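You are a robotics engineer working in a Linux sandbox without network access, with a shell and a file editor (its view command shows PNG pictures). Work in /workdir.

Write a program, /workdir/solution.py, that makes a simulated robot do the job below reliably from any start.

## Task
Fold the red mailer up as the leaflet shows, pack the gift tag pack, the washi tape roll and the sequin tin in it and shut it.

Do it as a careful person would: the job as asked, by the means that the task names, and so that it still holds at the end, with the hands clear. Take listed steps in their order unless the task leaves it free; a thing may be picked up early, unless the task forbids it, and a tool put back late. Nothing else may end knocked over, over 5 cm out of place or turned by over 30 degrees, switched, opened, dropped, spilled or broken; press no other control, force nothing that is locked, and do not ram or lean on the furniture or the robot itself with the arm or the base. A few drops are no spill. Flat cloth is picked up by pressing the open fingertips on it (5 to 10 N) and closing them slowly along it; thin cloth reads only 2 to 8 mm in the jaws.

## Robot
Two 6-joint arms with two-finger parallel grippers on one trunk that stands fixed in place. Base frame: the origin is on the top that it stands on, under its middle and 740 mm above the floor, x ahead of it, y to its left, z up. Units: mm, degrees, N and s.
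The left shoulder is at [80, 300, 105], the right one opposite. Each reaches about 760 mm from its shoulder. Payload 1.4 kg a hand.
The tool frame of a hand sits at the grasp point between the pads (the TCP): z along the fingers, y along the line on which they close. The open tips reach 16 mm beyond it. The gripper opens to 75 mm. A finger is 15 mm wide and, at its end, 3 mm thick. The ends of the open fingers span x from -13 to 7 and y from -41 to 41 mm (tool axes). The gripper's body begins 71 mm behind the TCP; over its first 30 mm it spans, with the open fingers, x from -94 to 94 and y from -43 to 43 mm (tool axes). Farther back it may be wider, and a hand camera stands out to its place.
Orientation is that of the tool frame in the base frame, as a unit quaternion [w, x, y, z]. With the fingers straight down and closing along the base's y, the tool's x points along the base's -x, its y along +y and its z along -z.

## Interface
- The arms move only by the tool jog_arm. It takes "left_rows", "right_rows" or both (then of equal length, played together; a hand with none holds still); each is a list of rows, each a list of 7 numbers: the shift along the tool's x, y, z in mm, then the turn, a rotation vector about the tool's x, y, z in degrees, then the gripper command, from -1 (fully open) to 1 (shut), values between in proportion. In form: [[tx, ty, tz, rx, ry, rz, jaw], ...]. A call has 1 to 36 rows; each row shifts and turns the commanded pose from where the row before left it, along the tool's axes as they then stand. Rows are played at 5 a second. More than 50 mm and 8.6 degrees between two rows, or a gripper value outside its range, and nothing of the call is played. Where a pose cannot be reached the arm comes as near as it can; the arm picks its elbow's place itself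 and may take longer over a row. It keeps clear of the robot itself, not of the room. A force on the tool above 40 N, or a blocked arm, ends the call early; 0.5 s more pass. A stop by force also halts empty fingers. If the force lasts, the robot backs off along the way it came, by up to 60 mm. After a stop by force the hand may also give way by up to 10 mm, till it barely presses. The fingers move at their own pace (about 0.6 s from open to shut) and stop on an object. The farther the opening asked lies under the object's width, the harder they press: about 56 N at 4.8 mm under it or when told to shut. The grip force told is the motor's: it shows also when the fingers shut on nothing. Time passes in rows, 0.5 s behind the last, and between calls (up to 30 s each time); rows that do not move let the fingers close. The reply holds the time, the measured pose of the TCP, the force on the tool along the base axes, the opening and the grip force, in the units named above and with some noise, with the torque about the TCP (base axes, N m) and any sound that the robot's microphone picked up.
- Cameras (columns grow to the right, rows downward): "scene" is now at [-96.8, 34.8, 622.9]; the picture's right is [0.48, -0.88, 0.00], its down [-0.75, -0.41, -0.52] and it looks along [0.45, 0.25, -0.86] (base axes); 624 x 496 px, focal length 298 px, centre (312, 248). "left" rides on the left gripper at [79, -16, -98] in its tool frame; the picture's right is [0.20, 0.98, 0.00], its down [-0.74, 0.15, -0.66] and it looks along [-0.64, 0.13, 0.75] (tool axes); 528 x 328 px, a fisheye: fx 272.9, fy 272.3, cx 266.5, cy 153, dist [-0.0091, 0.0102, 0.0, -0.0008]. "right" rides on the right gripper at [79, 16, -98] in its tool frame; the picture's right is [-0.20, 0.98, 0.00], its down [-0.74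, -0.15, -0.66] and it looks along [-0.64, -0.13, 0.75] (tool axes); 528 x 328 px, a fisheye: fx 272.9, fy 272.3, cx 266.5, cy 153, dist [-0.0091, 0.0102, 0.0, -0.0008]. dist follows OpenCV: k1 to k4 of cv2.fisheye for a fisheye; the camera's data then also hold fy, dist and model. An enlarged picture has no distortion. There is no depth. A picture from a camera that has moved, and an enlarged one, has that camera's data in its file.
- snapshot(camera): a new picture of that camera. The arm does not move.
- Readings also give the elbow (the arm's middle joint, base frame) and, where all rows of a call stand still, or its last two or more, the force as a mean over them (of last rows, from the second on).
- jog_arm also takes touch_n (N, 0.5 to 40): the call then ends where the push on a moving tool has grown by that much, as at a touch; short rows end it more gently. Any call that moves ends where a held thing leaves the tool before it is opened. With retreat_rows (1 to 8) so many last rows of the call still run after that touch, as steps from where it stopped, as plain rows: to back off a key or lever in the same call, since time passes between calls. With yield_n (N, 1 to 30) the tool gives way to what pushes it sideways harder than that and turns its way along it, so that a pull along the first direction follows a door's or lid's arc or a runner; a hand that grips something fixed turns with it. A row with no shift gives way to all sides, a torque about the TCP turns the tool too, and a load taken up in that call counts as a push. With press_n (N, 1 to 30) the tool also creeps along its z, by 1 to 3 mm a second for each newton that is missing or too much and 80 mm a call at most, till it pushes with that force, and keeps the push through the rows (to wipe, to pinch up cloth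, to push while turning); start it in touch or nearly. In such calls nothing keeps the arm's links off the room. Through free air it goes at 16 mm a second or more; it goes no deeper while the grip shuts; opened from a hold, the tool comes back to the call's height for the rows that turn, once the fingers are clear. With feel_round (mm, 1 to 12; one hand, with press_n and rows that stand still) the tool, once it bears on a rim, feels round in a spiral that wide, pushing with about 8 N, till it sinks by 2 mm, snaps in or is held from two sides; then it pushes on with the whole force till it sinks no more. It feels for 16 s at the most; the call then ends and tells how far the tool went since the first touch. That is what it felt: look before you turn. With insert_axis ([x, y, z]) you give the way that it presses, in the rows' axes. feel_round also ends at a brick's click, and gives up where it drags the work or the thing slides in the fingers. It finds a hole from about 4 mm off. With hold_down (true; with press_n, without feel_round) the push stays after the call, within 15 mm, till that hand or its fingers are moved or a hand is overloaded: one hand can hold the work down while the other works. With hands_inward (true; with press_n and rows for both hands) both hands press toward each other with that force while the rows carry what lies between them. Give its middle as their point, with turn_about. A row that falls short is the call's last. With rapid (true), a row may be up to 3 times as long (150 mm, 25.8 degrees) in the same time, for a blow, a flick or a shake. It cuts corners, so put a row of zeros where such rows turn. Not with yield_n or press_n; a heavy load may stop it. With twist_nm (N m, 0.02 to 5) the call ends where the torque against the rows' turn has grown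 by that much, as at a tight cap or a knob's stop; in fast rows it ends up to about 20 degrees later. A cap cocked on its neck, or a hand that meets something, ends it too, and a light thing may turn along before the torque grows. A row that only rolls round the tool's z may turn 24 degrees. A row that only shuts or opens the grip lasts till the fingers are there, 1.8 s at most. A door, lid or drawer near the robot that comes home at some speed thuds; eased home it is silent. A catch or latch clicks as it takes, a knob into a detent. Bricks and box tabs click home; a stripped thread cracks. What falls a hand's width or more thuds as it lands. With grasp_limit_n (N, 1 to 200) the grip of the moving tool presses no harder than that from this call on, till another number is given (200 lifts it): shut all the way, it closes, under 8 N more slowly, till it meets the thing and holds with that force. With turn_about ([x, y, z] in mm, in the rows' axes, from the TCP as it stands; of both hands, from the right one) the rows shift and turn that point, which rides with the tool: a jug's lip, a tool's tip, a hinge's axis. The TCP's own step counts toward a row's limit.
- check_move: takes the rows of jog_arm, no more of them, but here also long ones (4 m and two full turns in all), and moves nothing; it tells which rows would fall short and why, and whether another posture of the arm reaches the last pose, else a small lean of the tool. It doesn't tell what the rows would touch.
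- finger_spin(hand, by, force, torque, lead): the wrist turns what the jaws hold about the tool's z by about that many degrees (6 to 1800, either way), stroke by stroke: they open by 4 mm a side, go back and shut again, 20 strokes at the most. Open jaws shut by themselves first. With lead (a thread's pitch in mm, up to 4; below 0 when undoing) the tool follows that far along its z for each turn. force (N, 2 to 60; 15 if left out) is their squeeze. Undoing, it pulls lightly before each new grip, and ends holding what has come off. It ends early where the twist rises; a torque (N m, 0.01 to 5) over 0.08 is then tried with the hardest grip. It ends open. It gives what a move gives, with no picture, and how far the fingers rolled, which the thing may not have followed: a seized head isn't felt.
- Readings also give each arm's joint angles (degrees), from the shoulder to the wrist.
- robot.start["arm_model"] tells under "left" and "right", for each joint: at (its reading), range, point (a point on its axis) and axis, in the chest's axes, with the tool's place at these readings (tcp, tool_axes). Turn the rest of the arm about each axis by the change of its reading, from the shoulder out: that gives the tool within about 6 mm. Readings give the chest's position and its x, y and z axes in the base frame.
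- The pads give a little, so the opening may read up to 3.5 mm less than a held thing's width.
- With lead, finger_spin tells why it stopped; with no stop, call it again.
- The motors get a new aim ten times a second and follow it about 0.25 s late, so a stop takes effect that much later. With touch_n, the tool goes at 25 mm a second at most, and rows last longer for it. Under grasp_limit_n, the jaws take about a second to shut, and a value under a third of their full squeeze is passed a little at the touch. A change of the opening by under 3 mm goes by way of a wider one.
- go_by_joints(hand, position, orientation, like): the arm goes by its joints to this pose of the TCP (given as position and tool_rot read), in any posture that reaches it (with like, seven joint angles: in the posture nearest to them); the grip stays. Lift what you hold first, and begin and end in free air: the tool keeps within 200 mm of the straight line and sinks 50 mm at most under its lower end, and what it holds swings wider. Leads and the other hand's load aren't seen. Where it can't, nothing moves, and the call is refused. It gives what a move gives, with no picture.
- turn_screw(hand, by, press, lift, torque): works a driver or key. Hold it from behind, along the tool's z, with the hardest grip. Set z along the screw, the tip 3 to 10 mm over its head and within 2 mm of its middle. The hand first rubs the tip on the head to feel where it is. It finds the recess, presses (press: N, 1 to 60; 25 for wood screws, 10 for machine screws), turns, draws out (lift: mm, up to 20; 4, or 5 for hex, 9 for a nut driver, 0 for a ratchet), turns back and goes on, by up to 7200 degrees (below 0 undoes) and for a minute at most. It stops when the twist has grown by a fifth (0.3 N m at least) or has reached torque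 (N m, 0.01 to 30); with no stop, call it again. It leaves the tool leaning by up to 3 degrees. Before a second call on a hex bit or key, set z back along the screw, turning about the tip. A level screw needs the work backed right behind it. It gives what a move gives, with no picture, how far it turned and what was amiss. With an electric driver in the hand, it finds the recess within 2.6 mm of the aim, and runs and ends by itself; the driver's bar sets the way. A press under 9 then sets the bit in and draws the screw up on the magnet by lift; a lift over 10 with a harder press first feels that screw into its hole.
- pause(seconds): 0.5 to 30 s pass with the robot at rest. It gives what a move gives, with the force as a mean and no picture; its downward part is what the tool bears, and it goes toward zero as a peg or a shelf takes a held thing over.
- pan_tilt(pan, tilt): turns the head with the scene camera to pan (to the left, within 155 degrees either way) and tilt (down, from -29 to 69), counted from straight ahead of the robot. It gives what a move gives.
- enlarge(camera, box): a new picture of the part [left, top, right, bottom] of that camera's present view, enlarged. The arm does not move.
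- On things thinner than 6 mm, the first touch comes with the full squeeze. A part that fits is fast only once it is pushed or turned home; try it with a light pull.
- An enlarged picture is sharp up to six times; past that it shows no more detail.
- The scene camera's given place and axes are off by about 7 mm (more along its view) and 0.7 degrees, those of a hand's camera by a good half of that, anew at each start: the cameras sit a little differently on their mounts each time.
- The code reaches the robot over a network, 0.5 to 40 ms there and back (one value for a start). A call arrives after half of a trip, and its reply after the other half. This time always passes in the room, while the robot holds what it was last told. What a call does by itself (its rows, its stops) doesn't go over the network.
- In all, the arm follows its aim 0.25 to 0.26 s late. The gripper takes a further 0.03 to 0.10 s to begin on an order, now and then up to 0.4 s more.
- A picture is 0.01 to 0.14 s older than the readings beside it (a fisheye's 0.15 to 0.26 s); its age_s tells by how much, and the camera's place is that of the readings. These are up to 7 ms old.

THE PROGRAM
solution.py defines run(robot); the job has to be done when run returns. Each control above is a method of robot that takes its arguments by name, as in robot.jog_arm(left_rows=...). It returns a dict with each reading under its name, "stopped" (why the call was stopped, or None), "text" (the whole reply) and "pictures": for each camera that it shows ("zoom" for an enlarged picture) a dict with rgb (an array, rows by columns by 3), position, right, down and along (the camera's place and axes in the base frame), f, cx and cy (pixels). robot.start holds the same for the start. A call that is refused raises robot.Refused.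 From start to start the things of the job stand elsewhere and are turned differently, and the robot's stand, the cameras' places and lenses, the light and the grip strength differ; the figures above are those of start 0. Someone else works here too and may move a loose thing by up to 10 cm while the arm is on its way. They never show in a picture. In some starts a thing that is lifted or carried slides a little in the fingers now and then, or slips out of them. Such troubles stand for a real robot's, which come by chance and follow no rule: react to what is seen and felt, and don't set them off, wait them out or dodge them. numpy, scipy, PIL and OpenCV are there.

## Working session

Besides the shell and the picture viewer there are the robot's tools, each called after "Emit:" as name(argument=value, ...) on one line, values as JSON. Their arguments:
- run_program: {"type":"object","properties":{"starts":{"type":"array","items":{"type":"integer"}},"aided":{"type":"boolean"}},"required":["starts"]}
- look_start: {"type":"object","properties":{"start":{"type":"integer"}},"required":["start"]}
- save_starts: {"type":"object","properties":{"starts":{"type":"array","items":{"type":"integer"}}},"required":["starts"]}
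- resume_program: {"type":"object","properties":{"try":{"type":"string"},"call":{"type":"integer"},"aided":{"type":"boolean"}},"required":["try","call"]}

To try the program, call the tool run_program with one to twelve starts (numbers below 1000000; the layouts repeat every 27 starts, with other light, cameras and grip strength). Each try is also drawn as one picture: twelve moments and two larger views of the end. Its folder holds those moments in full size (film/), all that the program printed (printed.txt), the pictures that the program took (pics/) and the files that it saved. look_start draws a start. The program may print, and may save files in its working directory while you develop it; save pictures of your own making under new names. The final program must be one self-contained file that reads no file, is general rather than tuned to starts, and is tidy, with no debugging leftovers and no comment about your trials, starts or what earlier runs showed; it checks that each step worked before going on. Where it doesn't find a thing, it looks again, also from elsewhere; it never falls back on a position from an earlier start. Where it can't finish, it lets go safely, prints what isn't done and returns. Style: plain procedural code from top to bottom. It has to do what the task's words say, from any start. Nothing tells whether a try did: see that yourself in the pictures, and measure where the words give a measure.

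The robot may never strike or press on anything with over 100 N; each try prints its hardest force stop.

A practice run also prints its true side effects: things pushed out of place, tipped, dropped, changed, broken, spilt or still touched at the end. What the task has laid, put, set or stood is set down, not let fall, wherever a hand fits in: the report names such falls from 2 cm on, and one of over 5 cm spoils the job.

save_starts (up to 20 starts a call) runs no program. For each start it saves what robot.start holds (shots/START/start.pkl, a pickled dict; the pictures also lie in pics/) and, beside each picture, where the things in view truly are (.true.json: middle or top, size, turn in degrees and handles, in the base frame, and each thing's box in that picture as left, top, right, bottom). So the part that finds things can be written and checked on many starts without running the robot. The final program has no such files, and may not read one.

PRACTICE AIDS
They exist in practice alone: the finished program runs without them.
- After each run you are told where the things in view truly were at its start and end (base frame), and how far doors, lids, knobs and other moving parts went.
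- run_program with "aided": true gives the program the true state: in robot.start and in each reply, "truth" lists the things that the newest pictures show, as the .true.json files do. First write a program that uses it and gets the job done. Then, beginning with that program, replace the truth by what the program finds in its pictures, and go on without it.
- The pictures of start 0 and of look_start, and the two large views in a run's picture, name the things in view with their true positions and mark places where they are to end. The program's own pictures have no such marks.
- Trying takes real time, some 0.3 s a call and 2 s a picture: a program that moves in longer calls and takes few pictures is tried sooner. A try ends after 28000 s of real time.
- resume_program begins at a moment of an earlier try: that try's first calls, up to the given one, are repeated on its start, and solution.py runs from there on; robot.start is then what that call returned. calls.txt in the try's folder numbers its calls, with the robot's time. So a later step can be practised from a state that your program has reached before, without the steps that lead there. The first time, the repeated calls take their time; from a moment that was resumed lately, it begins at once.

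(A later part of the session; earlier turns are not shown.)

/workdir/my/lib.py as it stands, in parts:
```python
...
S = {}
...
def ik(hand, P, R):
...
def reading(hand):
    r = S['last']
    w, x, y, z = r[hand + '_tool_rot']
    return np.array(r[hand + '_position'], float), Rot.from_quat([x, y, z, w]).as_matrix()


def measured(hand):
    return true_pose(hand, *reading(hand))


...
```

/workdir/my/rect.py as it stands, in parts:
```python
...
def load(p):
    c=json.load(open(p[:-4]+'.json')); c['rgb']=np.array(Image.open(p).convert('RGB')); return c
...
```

```bash
cd /workdir; for s in 2 3 5 9 22; do echo == $s; grep -A30 'LOOK squared' runs/069_start$s/lines.txt | grep -v '^None\|^tilted\|^under\|^click\|^astride\|^--\|^by \|^ear\|^held\|^5s\|^free\|LOOK [bhep]\|^down\|^gripped\|^low\|^before\|^nudged\|^gift\|^wash' | sed 's/ T-[0-9]//; s/([0-9,-]*) //' | cut -c1-110 | awk '/LOOK squared/{n++; r=0} /^roll/{r++; if(r<3) next} /^squeeze/{q++; if(q>1&&!c) next} /LOOK sq/{q=0} /^drag/{if(q>1) next} {print}'; done
```

```text
== 2
LOOK squared F82 B83 fe+97 be+85 be--6
flat r 211,1,13 F 2,1,0 w0 F90 B82 fe+97 be+85 o+9 t+5 i+4 be--6
roll r 64,-10,78 F 2,-1,2 w0 F90 B82 fe+97 be+93 o+90 t+68 i+14 be--6
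open r 61,-8,76 F -2,0,2 w58 F90 B83 fe+97 be+89 o+85 t+81 i+10 be--6
comb r 49,-8,60 F 1,0,4 w58 F90 B84 fe+97 be+98 o+91 t+82 i+26 be--6
comb r 51,-7,45 F 0,0,2 w50 F90 B84 fe+97 be+93 o+90 t+90 i+35 be--6
comb r 60,-5,34 F -2,-1,2 w40 F90 B86 fe+94 be+90 o+89 t+96 i+44 be--6
squeeze r 89,-2,38 F 2,0,1 w18 F90 B85 be--6
drag r 89,-1,32 F 3,-3,14 w20 F90 B85 be--6
done r 97,-42,83 F 1,1,-2 w36 F90 B83 fe+90 be+86 o+59 t+55 i+51 be--6
LOOK squared F83 B92 fe+90 be+85 o+40 t+53 i+50 fe-96 be-87
flat l -206,-2,12 F -1,1,-1 w0 F90 B83 fe+90 be+85 o+37 t+54 i+52 fe-96 be-87 o-10 t-6 i-5
roll l -64,-11,76 F -3,-1,3 w0 F90 B83 fe+90 be+85 o+37 t+54 i+52 fe-96 be-92 o-90 t-73 i-13
open l -56,-10,74 F 3,0,1 w58 F90 B83 fe+90 be+85 o+37 t+54 i+52 fe-96 be-88 o-81 t-88 i-9
comb l -45,-11,61 F -2,-2,6 w58 F90 B83 fe+90 be+85 o+37 t+54 i+52 fe-97 be-106 o-91 t-80 i-24
comb l -50,-9,40 F 1,-1,3 w50 F90 B83 fe+90 be+85 o+37 t+54 i+52 fe-96 be-90 o-90 t-88 i-40
comb l -60,-8,31 F 1,-1,3 w40 F90 B83 fe+90 be+85 o+37 t+54 i+52 fe-96 be-91 o-90 t-94 i-49
squeeze l -90,-5,37 F -5,-0,3 w15 F90 B83 fe+90 be+85 o+37 t+54 i+52
drag l -91,-2,29 F -1,-5,15 w17 F90 B83 fe+90 be+85 o+37 t+54 i+52
done l -93,-46,85 F 0,2,-1 w36 F90 B83 fe+90 be+85 o+37 t+54 i+52 fe-89 be-86 o-52 t-51 i-63
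== 3
LOOK squared F82 B83 fe+97 be+90 be--7
flat r 207,3,13 F 2,1,-2 w0 F90 B82 fe+97 be+90 o+10 t+6 i+5 be--7
roll r 63,-6,79 F 3,-1,1 w0 F90 B82 fe+97 be+93 o+90 t+67 i+13 be--7
open r 59,-4,77 F -1,1,2 w58 F90 B83 fe+97 be+90 o+85 t+80 i+10 be--7
comb r 47,-4,60 F 1,-1,3 w58 F90 B84 fe+97 be+97 o+91 t+82 i+24 be--7
comb r 49,-3,46 F -1,1,2 w50 F90 B84 fe+97 be+94 o+90 t+88 i+34 be--7
comb r 60,-1,35 F -2,-1,3 w40 F90 B85 fe+97 be+93 o+90 t+92 i+48 be--7
squeeze r 90,-1,39 F 3,0,1 w16 F90 B86 be--7
drag r 91,1,33 F 3,-4,13 w18 F90 B84 be--7
done r 95,-39,84 F 1,1,-1 w36 F90 B83 fe+90 be+86 o+52 t+51 i+62 be--7
LOOK squared F83 B92 fe+97 be+89 o+46 t+49 i+60 fe-98 be-83
flat l -209,3,15 F -2,2,-1 w0 F90 B82 fe+97 be+89 o+46 t+49 i+60 fe-98 be-83 o-10 t-6 i-5
roll l -63,-5,80 F -2,-2,2 w0 F91 B82 fe+97 be+89 o+46 t+49 i+60 fe-98 be-93 o-91 t-66 i-13
open l -59,-5,77 F 1,1,2 w58 F91 B82 fe+97 be+89 o+46 t+49 i+60 fe-98 be-89 o-86 t-79 i-10
comb l -49,-5,59 F -1,0,3 w58 F91 B82 fe+97 be+89 o+46 t+49 i+60 fe-98 be-96 o-91 t-85 i-22
comb l -51,-3,45 F 0,1,4 w50 F91 B84 fe+97 be+89 o+46 t+49 i+60 fe-98 be-93 o-90 t-90 i-33
comb l -60,-2,35 F 1,0,4 w40 F91 B86 fe+97 be+89 o+46 t+49 i+60 fe-95 be-90 o-90 t-96 i-43
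squeeze l -90,-2,39 F -3,-1,2 w18 F91 B86 fe+97 be+89 o+46 t+49 i+60
drag l -91,-0,35 F -2,-3,15 w19 F91 B86 fe+97 be+89 o+46 t+49 i+60
done l -94,-40,87 F -1,-0,-1 w36 F91 B86 fe+97 be+89 o+46 t+49 i+60 fe-89 be-84 o-56 t-55 i-50
STOP stopped in row 28 (left hand): the held thing left the tool; the commanded pose is now the measured one [
LOOK setback F52 B80 fe+97 be+89 o+44 t+48 i+60 fe-89 be-83 o-51 t-53 i-49
== 5
LOOK squared F83 B82 fe+99 be+84
flat r 208,-3,14 F 2,1,-1 w0 F90 B81 fe+99 be+84 o+10 t+6 i+5
roll r 61,-10,80 F 2,-0,2 w0 F90 B80 fe+98 be+95 o+91 t+65 i+13
open r 58,-9,79 F -3,0,3 w58 F90 B81 fe+99 be+88 o+85 t+77 i+12
comb r 48,-10,62 F 1,-1,5 w58 F90 B83 fe+99 be+100 o+91 t+75 i+30
comb r 50,-7,46 F 0,0,4 w50 F90 B83 fe+99 be+94 o+90 t+79 i+44
comb r 59,-7,36 F -1,1,3 w40 F90 B84 fe+96 be+92 o+90 t+88 i+52
squeeze r 89,-3,43 F 1,-1,2 w17 F90 B86
drag r 89,-3,39 F 3,-5,17 w19 F90 B85
done r 95,-43,89 F 2,0,-2 w36 F91 B82 fe+90 be+85 o+57 t+56 i+47
LOOK squared F82 B92 fe+96 be+85 o+41 t+53 i+46 fe-98 be-88
flat l -208,0,13 F -2,0,-1 w0 F90 B81 fe+96 be+84 o+40 t+53 i+46 fe-98 be-88 o-10 t-6 i-5
roll l -62,-10,78 F -1,-1,1 w0 F90 B81 fe+96 be+84 o+40 t+53 i+46 fe-98 be-94 o-91 t-67 i-13
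open l -59,-9,77 F 2,1,3 w58 F90 B81 fe+96 be+84 o+40 t+53 i+46 fe-98 be-88 o-84 t-80 i-10
comb l -49,-9,60 F -1,-1,5 w58 F91 B81 fe+96 be+84 o+40 t+53 i+46 fe-98 be-100 o-91 t-76 i-30
comb l -50,-8,46 F -0,1,2 w50 F91 B81 fe+96 be+84 o+40 t+53 i+46 fe-98 be-94 o-90 t-81 i-42
comb l -61,-7,34 F 1,-0,3 w40 F91 B81 fe+96 be+84 o+40 t+53 i+46 fe-98 be-93 o-90 t-88 i-52
squeeze l -91,-7,39 F -2,-1,1 w16 F90 B81 fe+96 be+84 o+40 t+53 i+46
drag l -91,-5,31 F -2,-4,13 w18 F91 B81 fe+96 be+84 o+40 t+53 i+46
done l -95,-47,87 F -1,0,-2 w36 F91 B81 fe+96 be+84 o+40 t+53 i+46
== 9
LOOK squared F83 B82 fe+97 be+81
flat r 210,1,12 F 3,1,-0 w0 F91 B80 fe+97 be+81 o+9 t+5 i+5
roll r 65,-10,78 F 3,-0,2 w0 F91 B79 fe+97 be+97 o+91 t+67 i+15
open r 59,-9,75 F -2,-0,3 w58 F91 B81 fe+97 be+89 o+85 t+79 i+13
comb r 46,-8,60 F 2,-0,4 w58 F91 B82 fe+97 be+99 o+91 t+72 i+35
comb r 49,-6,45 F 1,1,4 w50 F91 B82 fe+97 be+95 o+90 t+74 i+50
comb r 60,-6,34 F 0,-1,3 w40 F91 B82
squeeze r 95,-4,37 F 0,0,1 w9 F91 B83
drag r 95,-1,22 F 1,-2,7 w9 F91 B83
done r 97,-44,85 F 2,-0,-2 w36 F91 B82
LOOK squared F83 B92 fe+97 be+81 o+46 t+41 i+64 fe-97 be-84
flat l -208,2,13 F -2,2,-0 w0 F91 B80 fe+97 be+81 o+46 t+41 i+64 fe-97 be-84 o-10 t-6 i-5
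roll l -65,-7,78 F -3,-1,2 w0 F91 B80 fe+97 be+81 o+46 t+41 i+64 fe-97 be-95 o-90 t-67 i-15
open l -59,-6,75 F 2,0,2 w58 F91 B80 fe+97 be+81 o+46 t+41 i+64 fe-97 be-88 o-84 t-82 i-12
comb l -46,-4,60 F -1,0,3 w58 F91 B80 fe+97 be+81 o+46 t+41 i+64 fe-97 be-100 o-91 t-75 i-32
comb l -50,-3,44 F 1,2,3 w50 F91 B83 fe+97 be+81 o+46 t+41 i+64 fe-97 be-95 o-90 t-82 i-42
comb l -60,-3,34 F 1,0,2 w40 F91 B84 fe+97 be+81 o+46 t+41 i+64 fe-97 be-92 o-90 t-85 i-56
squeeze l -94,-3,39 F -0,1,2 w8 F91 B84 fe+97 be+81 o+46 t+41 i+64
HEARD click, click
drag l -94,1,24 F -1,-3,8 w9 F91 B84 fe+97 be+81 o+46 t+41 i+64
done l -97,-42,85 F -1,0,-2 w36 F91 B84 fe+97 be+81 o+46 t+41 i+64
== 22
LOOK squared F83 B83 fe+95 be+84 be--4
flat r 206,2,15 F 1,1,-1 w0 F91 B81 fe+95 be+84 o+11 t+6 i+5 be--4
roll r 62,-7,79 F 3,-1,1 w0 F91 B81 fe+95 be+94 o+90 t+66 i+14 be--4
open r 57,-6,78 F -1,-0,3 w58 F91 B82 fe+95 be+88 o+84 t+80 i+11 be--4
comb r 46,-6,61 F 1,0,4 w58 F91 B83 fe+95 be+100 o+90 t+78 i+27 be--4
comb r 48,-5,47 F 1,1,4 w50 F91 B84 fe+95 be+93 o+90 t+85 i+37 be--4
comb r 59,-4,36 F -1,0,3 w40 F91 B84 fe+95 be+91 o+89 t+91 i+49 be--4
squeeze r 94,-2,42 F 1,0,0 w9 F91 B85 be--4
HEARD click, click
drag r 94,1,25 F 1,-2,7 w10 F91 B85 be--4
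done r 94,-42,87 F 1,1,-1 w36 F91 B85 be--4
LOOK squared F84 B91 fe-96 be-92
flat l -213,-10,12 F -2,1,-1 w0 F90 B91 fe-96 be-92 o-8 t-4 i-4
roll l -70,-16,76 F -3,-1,2 w0 F90 B91 fe-96 be-92 o-90 t-72 i-11
open l -61,-15,75 F 2,1,2 w58 F90 B91 fe-96 be-92 o-84 t-85 i-9
comb l -49,-15,56 F -1,1,2 w58 F90 B91 fe-96 be-92 o-90 t-98 i-11
comb l -51,-13,44 F 1,1,3 w50 F90 B91 fe-96 be-92 o-90 t-99 i-25
comb l -60,-13,34 F 1,-1,4 w40 F90 B91 fe-95 be-92 o-90 t-99 i-40
squeeze l -94,-13,39 F 1,-1,-0 w9 F90 B91
HEARD click, click
drag l -95,-10,21 F -1,-2,6 w10 F90 B91
done l -97,-52,86 F -0,1,-1 w36 F90 B91
```

```bash
cd /workdir; cat > my/an.py <<'E'
import sys,glob,pickle
for d in sorted(sum([glob.glob('/workdir/runs/'+p+'*') for p in sys.argv[1].split(',')],[])):
    L=pickle.load(open(d+'/log.pkl','rb')); print(d[14:]); side=None; n=0
    for e in L:
        t=e.get('tags',[])
        if 'tilted' in t: side='right' if n==0 else 'left'; n+=1; print(' ',side,end=': ')
        if set(t)&{'squeeze','drag','done'}:
            k=e['known']; g=lambda s:k['red mailer %s %s'%(side,s)]['now']
            print(t[0][:2],'%.0f/%.0f/%.0f'%(g('outer wall'),g('wall top'),g('inner wall')),'e%.0f,%.0f'%(g('front ear'),g('back ear')),'w%.0f'%e['r'][side+'_width'],end=' | ' if t[0]!='done' else '\n')
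E
python3 my/an.py 068,069; python3 - <<'E'
import json
t=json.load(open('/workdir/shots/0/pics/000_scene.true.json'))
for k in (t if isinstance(t,list) else t.get('things',t)):
    if 'inner' in k['name'] or 'top' in k['name'] or 'wing' in k['name']: print(k)
E
```

```text
068_start1
  right: sq 90/76/104 e90,90 w9 | dr 90/83/97 e90,90 w10 | do 90/83/96 e90,90 w36
  left: sq 90/84/81 e93,91 w17 | dr 89/86/79 e92,91 w19 | sq 90/69/111 e90,90 w8 | dr 90/82/98 e90,90 w9 | sq 90/82/98 e90,90 w8 | dr 90/82/98 e90,90 w9 | do 90/82/97 e90,90 w36
069_start2
  right: sq 90/91/72 e90,90 w18 | dr 89/93/70 e90,89 w20 | sq 90/85/80 e90,90 w18 | dr 90/86/79 e90,90 w19 | sq 90/78/90 e90,90 w16 | dr 90/79/90 e90,90 w17 | do 59/55/51 e90,86 w36
  left: sq 90/77/92 e93,92 w15 | dr 90/76/94 e92,90 w17 | sq 90/69/111 e90,90 w9 | dr 90/69/111 e90,90 w9 | sq 90/69/111 e90,90 w9 | dr 90/69/111 e90,90 w9 | do 52/51/63 e89,86 w36
069_start22
  right: sq 90/69/111 e90,90 w9 | dr 90/82/98 e90,90 w10 | do 90/82/97 e90,90 w36
  left: sq 90/77/103 e90,90 w9 | dr 90/86/95 e90,90 w10 | do 90/86/94 e90,90 w36
069_start3
  right: sq 90/82/84 e91,91 w16 | dr 90/83/83 e91,90 w18 | sq 90/75/94 e92,91 w15 | dr 90/75/94 e92,90 w16 | sq 90/69/111 e90,90 w9 | dr 90/69/111 e90,90 w9 | do 52/51/62 e90,86 w36
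  left: sq 90/88/75 e92,91 w18 | dr 90/91/72 e92,90 w19 | sq 90/84/82 e92,90 w17 | dr 90/85/81 e92,90 w18 | sq 90/81/86 e92,90 w17 | dr 90/81/86 e92,90 w17 | do 56/55/50 e89,84 w36
069_start5
  right: sq 90/92/70 e93,90 w17 | dr 90/93/69 e93,90 w19 | sq 90/87/77 e93,90 w17 | dr 90/87/77 e93,90 w18 | sq 90/84/82 e93,90 w16 | dr 90/84/82 e93,90 w17 | do 57/56/47 e90,85 w36
  left: sq 90/82/84 e94,92 w16 | dr 90/82/85 e93,90 w18 | sq 90/72/99 e93,91 w14 | dr 90/72/100 e92,90 w14 | sq 90/69/111 e90,90 w8 | dr 90/76/104 e90,90 w9 | do 90/77/102 e90,90 w36
069_start9
  right: sq 90/68/112 e90,90 w9 | dr 90/71/109 e90,90 w9 | sq 90/71/109 e90,90 w8 | dr 90/71/109 e90,90 w9 | sq 90/71/109 e90,90 w8 | dr 90/71/109 e90,90 w9 | do 57/42/65 e90,82 w36
  left: sq 90/67/113 e90,90 w8 | dr 90/80/100 e90,90 w9 | do 90/80/100 e90,90 w36
{'name': 'red mailer right wall top', 'centre': [150.0, 310.0, 2.0], 'moves': 'turns', 'axis': [0.93, 0.36, 0.0], 'pivot': [151.0, 307.0, 2.0], 'now': 0.0, 'shut_open': [90.0, 0.0], 'box': [264, 234, 271, 261]}
{'name': 'red mailer right inner wall', 'centre': [137.0, 343.0, 2.0], 'handles': [[128.0, 365.0, 2.0]], 'moves': 'turns', 'axis': [0.93, 0.36, 0.0], 'pivot': [149.0, 313.0, 2.0], 'now': 0.0, 'shut_open': [90.0, 0.0], 'box': [263, 233, 268, 243]}
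{'name': 'red mailer left inner wall', 'centre': [282.0, -35.0, 2.0], 'handles': [[291.0, -57.0, 2.0]], 'moves': 'turns', 'axis': [-0.93, -0.36, 0.0], 'pivot': [271.0, -5.0, 2.0], 'now': 0.0, 'shut_open': [90.0, 0.0], 'box': [407, 251, 439, 300]}
{'name': 'red mailer left wall top', 'centre': [269.0, -2.0, 2.0], 'moves': 'turns', 'axis': [-0.93, -0.36, 0.0], 'pivot': [268.0, 2.0, 2.0], 'now': 0.0, 'shut_open': [90.0, 0.0], 'box': [405, 251, 408, 297]}
```

```bash
cd /workdir; python3 - <<'E'
import pickle,numpy as np,cv2
from PIL import Image
V=pickle.load(open('runs/069_start22/views.pkl','rb'))
c=[v for v in V if v['tag']=='cal' and v['camera']=='scene'][0]
im=c['picture']['rgb']; print(im.shape)
cal=[v for v in V if v['tag']=='cal' and v['camera']!='scene']
ims=[cv2.resize(v['picture']['rgb'],(792,492)) for v in (cal[2],cal[9])]
Image.fromarray(np.vstack([np.hstack(ims),cv2.resize(im,(1584,1259))[250:850]])).save('my/o.png')
E
```

```text
(496, 624, 3)
```

View /workdir/my/o.png

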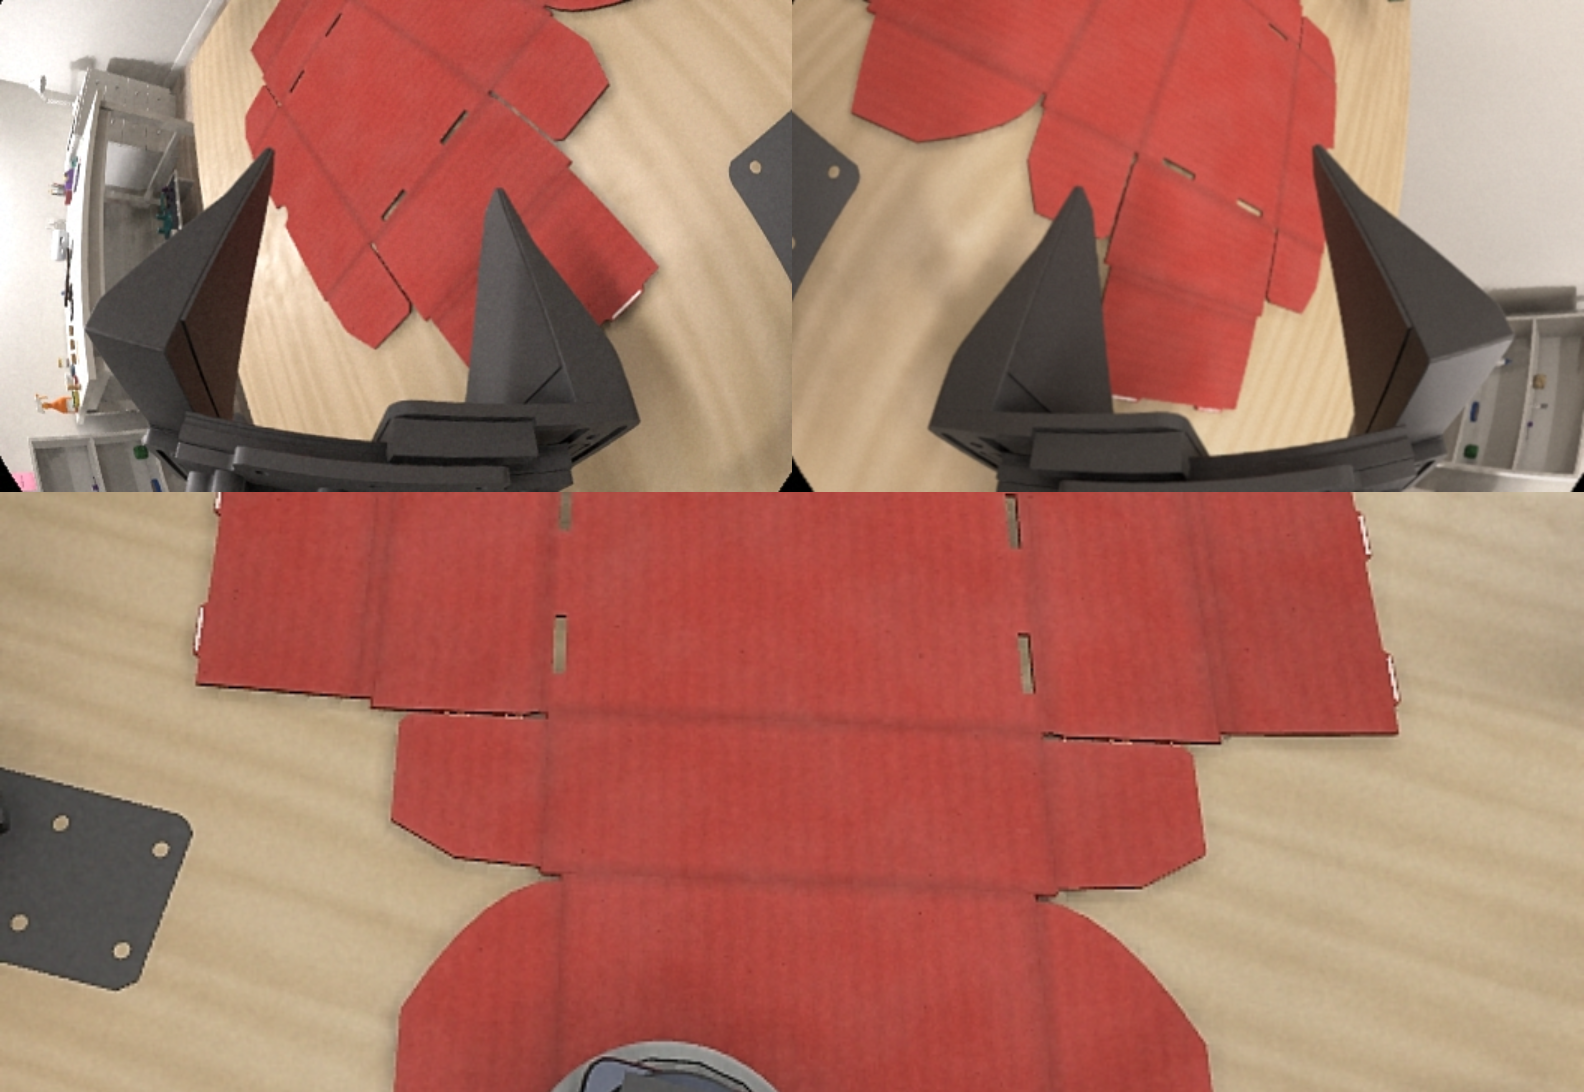

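```bash
cd /workdir; grep -A200 'LOOK erected' runs/069_start22/lines.txt | cut -c1-120; python3 - <<'E'
import pickle,glob
for d in sorted(glob.glob('/workdir/runs/06[89]*')):
    L=pickle.load(open(d+'/log.pkl','rb'))
    print(d[14:],[max(e['r']['left_finger_force'],e['r']['right_finger_force']) for e in L if 'squeeze' in e.get('tags',[])], [max(e['r'][h+'_finger_force'] for e in L) for h in('left','right')])
E
```

```text
LOOK erected (280,-5,269) F90 B90
down [435.3 554.9  14. ] [ 2.2 -0.4  2.9]
gripped [432.5 553.4  15.9] 49.0 16.3
LOOK picked (280,-5,269) F90 B90
low l -22,-4,25 F -1,-1,0 w49 (280,-5,269) F90 B90
down l -20,-3,10 F -1,-1,8 w49 (280,-5,269) F90 B90
before l 23,-4,19 F -1,1,0 w0 (280,-5,269) F90 B90
nudged l -19,-2,15 F 1,2,-1 w0 (280,-5,269) F90 B90
LOOK placed (280,-5,269) F90 B90
gift tag pack [-47.  -4.  11.] 0
down [356.1 599.6  13.4] [-0.4 -0.5  4.1]
gripped [355.1 597.5  14.1] 45.1 16.3
LOOK picked (280,-5,269) F90 B90
low l 14,25,27 F -0,-1,-0 w45 (280,-5,269) F90 B90
down l 14,27,10 F -2,-2,6 w44 (280,-5,269) F90 B90
LOOK placed (280,-5,269) F90 B90
washi tape roll [12. 15. 11.] 0
down [272.2 636.2  12.2] [-1.2  0.6  6.5]
gripped [273.  635.6  12.4] 48.6 16.4
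LOOK picked (280,-5,269) F90 B90
low l 29,-26,26 F 0,-1,-0 w49 (280,-5,269) F90 B90
down l 30,-27,12 F -1,-0,5 w49 (280,-5,269) F90 B90
LOOK placed (280,-5,269) F90 B90
sequin tin [ 30. -34.  11.] 0
LOOK packed (280,-5,269) F90 B90
LOOK packed (280,-5,269) F90 B90
held l -48,-62,37 F 2,1,7 w2 (282,18,269) F90 B90
LOOK held (282,18,269) F90 B90
by r 122,83,129 F 2,1,1 w54 (282,18,269) F90 B90
wing r 122,47,124 F 4,6,1 w54 (280,17,268) F90 B90 w+14
wing r 103,37,128 F 4,4,1 w54 (280,17,268) F90 B90 w+36
wing r 85,47,132 F 5,5,2 w54 (280,19,269) F90 B90 L10 w+17
over r 69,49,133 F 3,4,1 w43 (279,20,269) F90 B90 L12 T-3 w+20
0.1
over r 59,51,135 F 3,2,1 w32 (279,20,269) F90 B90 L11 T-3 w+22
0.1
over r 53,56,133 F 3,2,1 w19 (279,20,269) F90 B90 L10 w+22
0.1
4s r 52,56,133 F 3,1,0 w19 (279,20,269) F90 B90 L10 w+22
opened r 59,53,131 F -2,5,1 w56 (274,18,266) F91 B90 L12 T-3 w+20
free r 142,39,124 F -2,-3,-0 w56 (270,15,265) F91 B90 L12 T-3 w+15
LOOK wing1 (274,19,268) F90 B91 T-3 w+15
held r 48,-63,39 F -0,1,9 w3 (283,-18,270) F90 B91 w+15
LOOK held (283,-18,270) F90 B91 w+15
by l -120,80,130 F -1,0,1 w54 (283,-18,270) F90 B91 w+15
wing l -121,45,123 F -2,3,0 w54 (281,-17,271) F90 B91 w+15 w-14
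wing l -102,33,128 F -3,4,1 w54 (281,-17,271) F90 B91 w+15 w-40
wing l -86,47,131 F -5,6,2 w54 (280,-20,270) F90 B91 L12 w+15 w-19
over l -70,50,131 F -5,4,1 w42 (279,-20,270) F90 B91 L12 w+15 w-22
0.1
over l -63,51,132 F -5,2,-0 w32 (279,-21,270) F90 B91 L12 T-3 w+15 w-23
0.0
over l -53,57,132 F -4,1,-0 w19 (279,-21,270) F90 B91 L10 w+15 w-23
0.0
4s l -53,58,132 F -4,1,0 w19 (278,-21,270) F90 B91 L10 w+15 w-23
opened l -61,52,130 F 2,4,0 w55 (274,-19,272) F91 B91 L12 T-4 w+15 w-21
free l -144,32,123 F 1,-3,0 w56 (271,-17,273) F91 B91 L12 T-4 w+15 w-17
LOOK wing2 (271,-17,273) F91 B91 L12 T-4 w+15 w-17
pinched l -55,32,212 F -1,1,0 w2 (272,-17,273) F91 B91 L11 T-11 w+15 w-17
tuck l -56,56,208 F -0,-0,3 w2 (273,-18,272) F91 B88 T42 w+15 w-17
tuck l -56,63,185 F -2,-1,3 w2 (274,-19,271) F91 B84 L-6 T95 w+15 w-17
5s l -56,63,185 F -2,-1,3 w2 (274,-19,271) F91 B84 L-6 T95 w+15 w-17
free l -112,9,211 F 1,1,-4 w40 (274,-19,272) F91 B87 T50 w+15 w-17
LOOK creased (273,-21,271) F91 B87 T50 w+15 w-17
over l -1,43,231 F 2,0,2 w0 (273,-21,271) F91 B87 T50 w+15 w-17
lower l -4,2,194 F 0,2,2 w0 (273,-21,271) F91 B90 L12 T71 w+15 w-17
lower l -7,-59,137 F -1,1,0 w0 (274,-21,271) F91 B90 L7 T55 w+15 w-17
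LOOK lowered (274,-21,271) F91 B90 L7 T55 w+15 w-17
on lid r 142,-4,96 F 1,2,-0 w0 (254,116,286) F91 B91 L10 T54 w+16 w-17
fold l 115,-77,124 F 0,-0,1 w0 (253,116,286) F91 B91 L10 T54 w+16 w-17
fold l 116,-66,116 F -1,0,-0 w0 (253,116,286) F91 B91 L10 T54 w+16 w-17
fold l 118,-51,115 F -1,-1,2 w0 (253,116,286) F91 B91 L10 T54 w+16 w-17
LOOK tucked (253,116,286) F91 B91 L10 T54 w+16 w-17
enter l 123,-56,99 F -1,1,1 w0 (252,120,286) F91 B91 L11 T54 w+19 w-17
enter l 129,-59,95 F -0,1,2 w0 (251,125,286) F91 B91 L11 T54 w+18 w-17
enter l 130,-65,91 F 0,0,2 w0 (251,129,287) F91 B91 L11 T54 w+17 w-17
in r 155,-25,66 F 1,2,1 w0 (250,129,287) F91 B91 L11 T54 w+17 w-17
LOOK in (250,129,287) F91 B91 L11 T54 w+17 w-17
shut r 168,-19,33 F 0,1,0 w0 (249,133,287) F91 B91 L10 T54 w+15 w-17
10s r 169,-20,32 F 0,1,2 w0 (249,133,287) F91 B91 L10 T54 w+15 w-17
off r 156,-24,105 F -0,-1,-1 w0 (251,136,289) F91 B91 L10 T54 w+15 w-17
LOOK end (351,336,-6) F91 B91 L5 T46 w+15 w-17
068_start1 [59.0, 58.7, 58.8, 59.0] [59.6, 59.6]
069_start2 [45.2, 42.7, 49.3, 53.5, 52.6, 53.1] [53.6, 53.6]
069_start22 [54.4, 54.1] [54.8, 54.5]
069_start3 [42.8, 47.7, 19.9, 50.2, 50.4, 50.6] [50.4, 50.6]
069_start5 [50.9, 51.1, 50.3, 51.3, 51.0, 50.8] [51.8, 51.8]
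069_start9 [60.1, 59.9, 60.1, 60.2] [60.7, 60.5]
```

```bash
cd /workdir; python3 - <<'E'
import pickle,numpy as np
exec(open('/workdir/my/lib.py').read())
np.set_printoptions(precision=1,suppress=True,linewidth=200)
L=pickle.load(open('runs/069_start22/log.pkl','rb'))
i0=[i for i,e in enumerate(L) if 'packed' in e.get('tags',[])][0]
prev=None
for e in L[i0:]:
    t=e.get('tags',[])
    if set(t)&{'by','wing','over','4s'}:
        k=e['known']; S['error']=e['S']['error']; S['last']=e['r']
        h='right' if np.linalg.norm(np.array(e['r']['right_position'])[2]-130)<25 else 'left'
        print(t,h,[(n[11:],k[n]['now'],k[n]['centre']) for n in ('red mailer back wall','red mailer lid','red mailer %s lid wing'%h)],k['red mailer']['centre'],k['red mailer']['yaw'],k['red mailer']['tilt'])
        P,R=measured(h); print('    ',P,R[:,2]*100,e['S']['cmd'][h][0],ik(h,*reading(h))[0],e['r'][h+'_wrist_torque'])
print(L[-1]['S']['gauge'] if 'S' in L[-1] else '', S['error'])
E
```

```text
['by'] right [('back wall', 89.6, [343.0, 20.0, 34.0]), ('lid', 0.2, [344.0, 20.0, 127.0]), ('right lid wing', 0.6, [343.0, -91.0, 127.0])] [282.0, 20.0, 2.0] -90.0 0
     [ 390.9 -119.1  131.6] [  0.6  96.9 -24.7] [ 391.1 -118.7  132.6] [  5.3  10.3 112.3  36.1  75.8 -71.8] [-0.01, 0.0, -0.04]
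['wing'] right [('back wall', 89.6, [343.0, 20.0, 34.0]), ('lid', 0.2, [344.0, 20.0, 127.0]), ('right lid wing', 13.6, [324.0, -92.0, 128.0])] [280.0, 19.0, 2.0] -91.0 1
     [ 350.7 -120.8  126.2] [ -0.5  97.1 -23.8] [ 341.  -116.4  132. ] [  5.5   3.1 122.   34.5  76.5 -71.1] [0.0, -0.04, 0.07]
['wing'] right [('back wall', 89.6, [343.0, 20.0, 34.0]), ('lid', 0.2, [344.0, 20.0, 127.0]), ('right lid wing', 35.8, [312.0, -88.0, 125.0])] [280.0, 19.0, 2.0] -91.0 1
     [ 340.6 -101.9  131.2] [  1.6  97.1 -23.8] [328.4 -96.7 134.1] [  9.6  -3.5 129.7  16.4  73.9 -56.3] [0.01, -0.03, 0.07]
['wing'] right [('back wall', 89.6, [343.0, 20.0, 34.0]), ('lid', 10.3, [327.0, 21.0, 126.0]), ('right lid wing', 17.4, [319.0, -89.0, 126.0])] [280.0, 21.0, 2.0] -90.0 1
     [352.4 -82.3 136.5] [  6.3  97.  -23.5] [336.5 -75.  135.9] [ 13.5  -4.4 132.4   0.4  69.3 -44.8] [-0.04, 0.01, 0.11]
['over'] right [('back wall', 89.6, [343.0, 20.0, 34.0]), ('lid', 12.1, [324.0, 21.0, 125.0]), ('right lid wing', 20.3, [315.0, -88.0, 124.0])] [279.0, 22.0, 2.0] -90.0 0
     [347.8 -64.3 137.2] [  5.6  97.1 -23.2] [329.2 -59.3 134.9] [ 17.1  -4.4 133.6  -5.8  66.9 -38.8] [-0.06, 0.02, 0.11]
['over'] right [('back wall', 89.6, [343.0, 20.0, 34.0]), ('lid', 11.3, [325.0, 21.0, 126.0]), ('right lid wing', 21.8, [315.0, -88.0, 124.0])] [279.0, 22.0, 2.0] -90.0 0
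     [344.9 -54.5 138.7] [  4.2  97.3 -22.6] [332.2 -50.1 135.1] [ 18.8  -3.9 133.5  -8.   66.3 -36.2] [-0.02, 0.0, 0.19]
['over'] right [('back wall', 89.6, [343.0, 20.0, 34.0]), ('lid', 9.7, [327.0, 21.0, 126.0]), ('right lid wing', 21.6, [317.0, -88.0, 125.0])] [279.0, 22.0, 2.0] -90.0 0
     [343.8 -47.9 135.4] [  2.9  97.4 -22.5] [337.2 -42.9 135.2] [ 19.9  -2.7 133.3  -9.6  66.  -34. ] [-0.02, 0.03, 0.14]
['4s'] right [('back wall', 89.6, [343.0, 20.0, 34.0]), ('lid', 9.7, [327.0, 21.0, 126.0]), ('right lid wing', 21.6, [317.0, -88.0, 125.0])] [279.0, 22.0, 2.0] -90.0 0
     [343.7 -47.7 135.5] [  3.   97.4 -22.6] [337.2 -42.9 135.2] [ 20.   -2.8 133.3  -9.6  65.9 -34. ] [0.03, 0.02, 0.14]
['by'] left [('back wall', 91.2, [343.0, -15.0, 34.0]), ('lid', 1.1, [340.0, -15.0, 126.0]), ('left lid wing', -0.3, [339.0, 96.0, 127.0])] [283.0, -16.0, 2.0] -89.0 0
     [388.3 118.3 132.8] [  0.5 -97.  -24.3] [387.9 118.9 133.5] [ -5.   10.7 112.   37.7 -74.9  69.5] [0.06, 0.0, 0.02]
['wing'] left [('back wall', 91.2, [343.0, -15.0, 34.0]), ('lid', 1.1, [340.0, -15.0, 126.0]), ('left lid wing', 14.4, [322.0, 97.0, 126.0])] [281.0, -15.0, 2.0] -88.0 0
     [350.  120.8 125.3] [  0.4 -97.  -24.1] [337.7 117.5 130.9] [ -5.2   3.3 122.4  34.4 -75.   68.5] [0.04, -0.01, 0.01]
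['wing'] left [('back wall', 91.2, [343.0, -15.0, 34.0]), ('lid', 1.1, [340.0, -15.0, 126.0]), ('left lid wing', 40.3, [308.0, 91.0, 123.0])] [281.0, -15.0, 2.0] -88.0 0
     [338.3 101.6 131.1] [  2.1 -97.2 -23.4] [324.7  97.4 132.4] [ -9.3  -3.1 130.2  16.4 -72.8  53.8] [-0.04, 0.07, -0.07]
['wing'] left [('back wall', 91.2, [343.0, -15.0, 34.0]), ('lid', 11.8, [326.0, -17.0, 125.0]), ('left lid wing', 18.9, [317.0, 93.0, 124.0])] [280.0, -18.0, 2.0] -89.0 0
     [351.8  83.2 136.2] [  7.3 -96.7 -24.3] [332.7  75.7 134.4] [-13.   -3.9 132.1   2.2 -67.5  43.6] [-0.04, -0.02, -0.15]
['over'] left [('back wall', 91.2, [343.0, -15.0, 34.0]), ('lid', 12.5, [325.0, -17.0, 125.0]), ('left lid wing', 21.9, [314.0, 92.0, 123.0])] [279.0, -18.0, 2.0] -89.0 0
     [347.5  67.  135.2] [  8.  -96.8 -24. ] [325.4  60.  133.4] [-16.4  -4.2 134.2  -5.1 -64.6  37.1] [0.05, -0.01, -0.16]
['over'] left [('back wall', 91.2, [343.0, -15.0, 34.0]), ('lid', 12.0, [325.0, -18.0, 125.0]), ('left lid wing', 22.8, [314.0, 91.0, 124.0])] [279.0, -19.0, 2.0] -89.0 0
     [344.3  58.5 135.6] [  6.8 -96.9 -23.7] [328.4  50.8 133.9] [-17.9  -3.8 134.2  -6.8 -64.   34.6] [0.03, -0.05, -0.12]
['over'] left [('back wall', 91.2, [343.0, -15.0, 34.0]), ('lid', 10.1, [327.0, -18.0, 125.0]), ('left lid wing', 22.8, [316.0, 91.0, 124.0])] [279.0, -19.0, 2.0] -89.0 0
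     [344.1  48.2 134.5] [  4.4 -97.1 -23.3] [333.4  43.7 134.5] [-19.5  -2.1 133.1  -8.1 -64.   32.9] [0.03, -0.03, -0.1]
['4s'] left [('back wall', 91.2, [343.0, -15.0, 34.0]), ('lid', 10.1, [327.0, -18.0, 125.0]), ('left lid wing', 22.8, [316.0, 91.0, 124.0])] [278.0, -19.0, 2.0] -89.0 0
     [344.1  48.  134.5] [  4.4 -97.1 -23.3] [333.4  43.7 134.5] [-19.5  -2.1 133.1  -8.2 -64.   32.8] [0.0, -0.03, -0.12]
['over'] right [('back wall', 87.2, [336.0, -17.0, 34.0]), ('lid', 1.0, [339.0, -16.0, 126.0]), ('right lid wing', 14.9, [337.0, -127.0, 127.0])] [273.0, -19.0, 2.0] -88.0 0
     [ 281.  -303.6  134.7] [ 24.2   0.4 -97. ] [ 285.2 -300.   134.2] [ -1.1 -14.  113.9  65.5   1.2  -4.9] [0.01, 0.02, 0.05]
(array([252.,   5.,   0.]), array([251.9,   3.7,   0. ]), np.float64(-0.5231598628072561)) {'scene': array([-1.2,  3.3, -7. , -0.2,  0.4,  0.3]), 'left': array([-0.1, -0. , -0.1, -1.5, -0.7, -1.5, -1.1, -1.2,  1.6,  0.2, -0.7, -0.5, -4. ,  5.4,  1.4, -0.2,  0.1, -0.3]), 'right': array([-0.2, -0.6, -0.4,  1.3, -0.6,  2.9,  2.5,  1.1, -2.2, -0.1, -0.3, -0.2, -8. , -3.8,  5.1, -0.2,  0.1,  0. ])}
```

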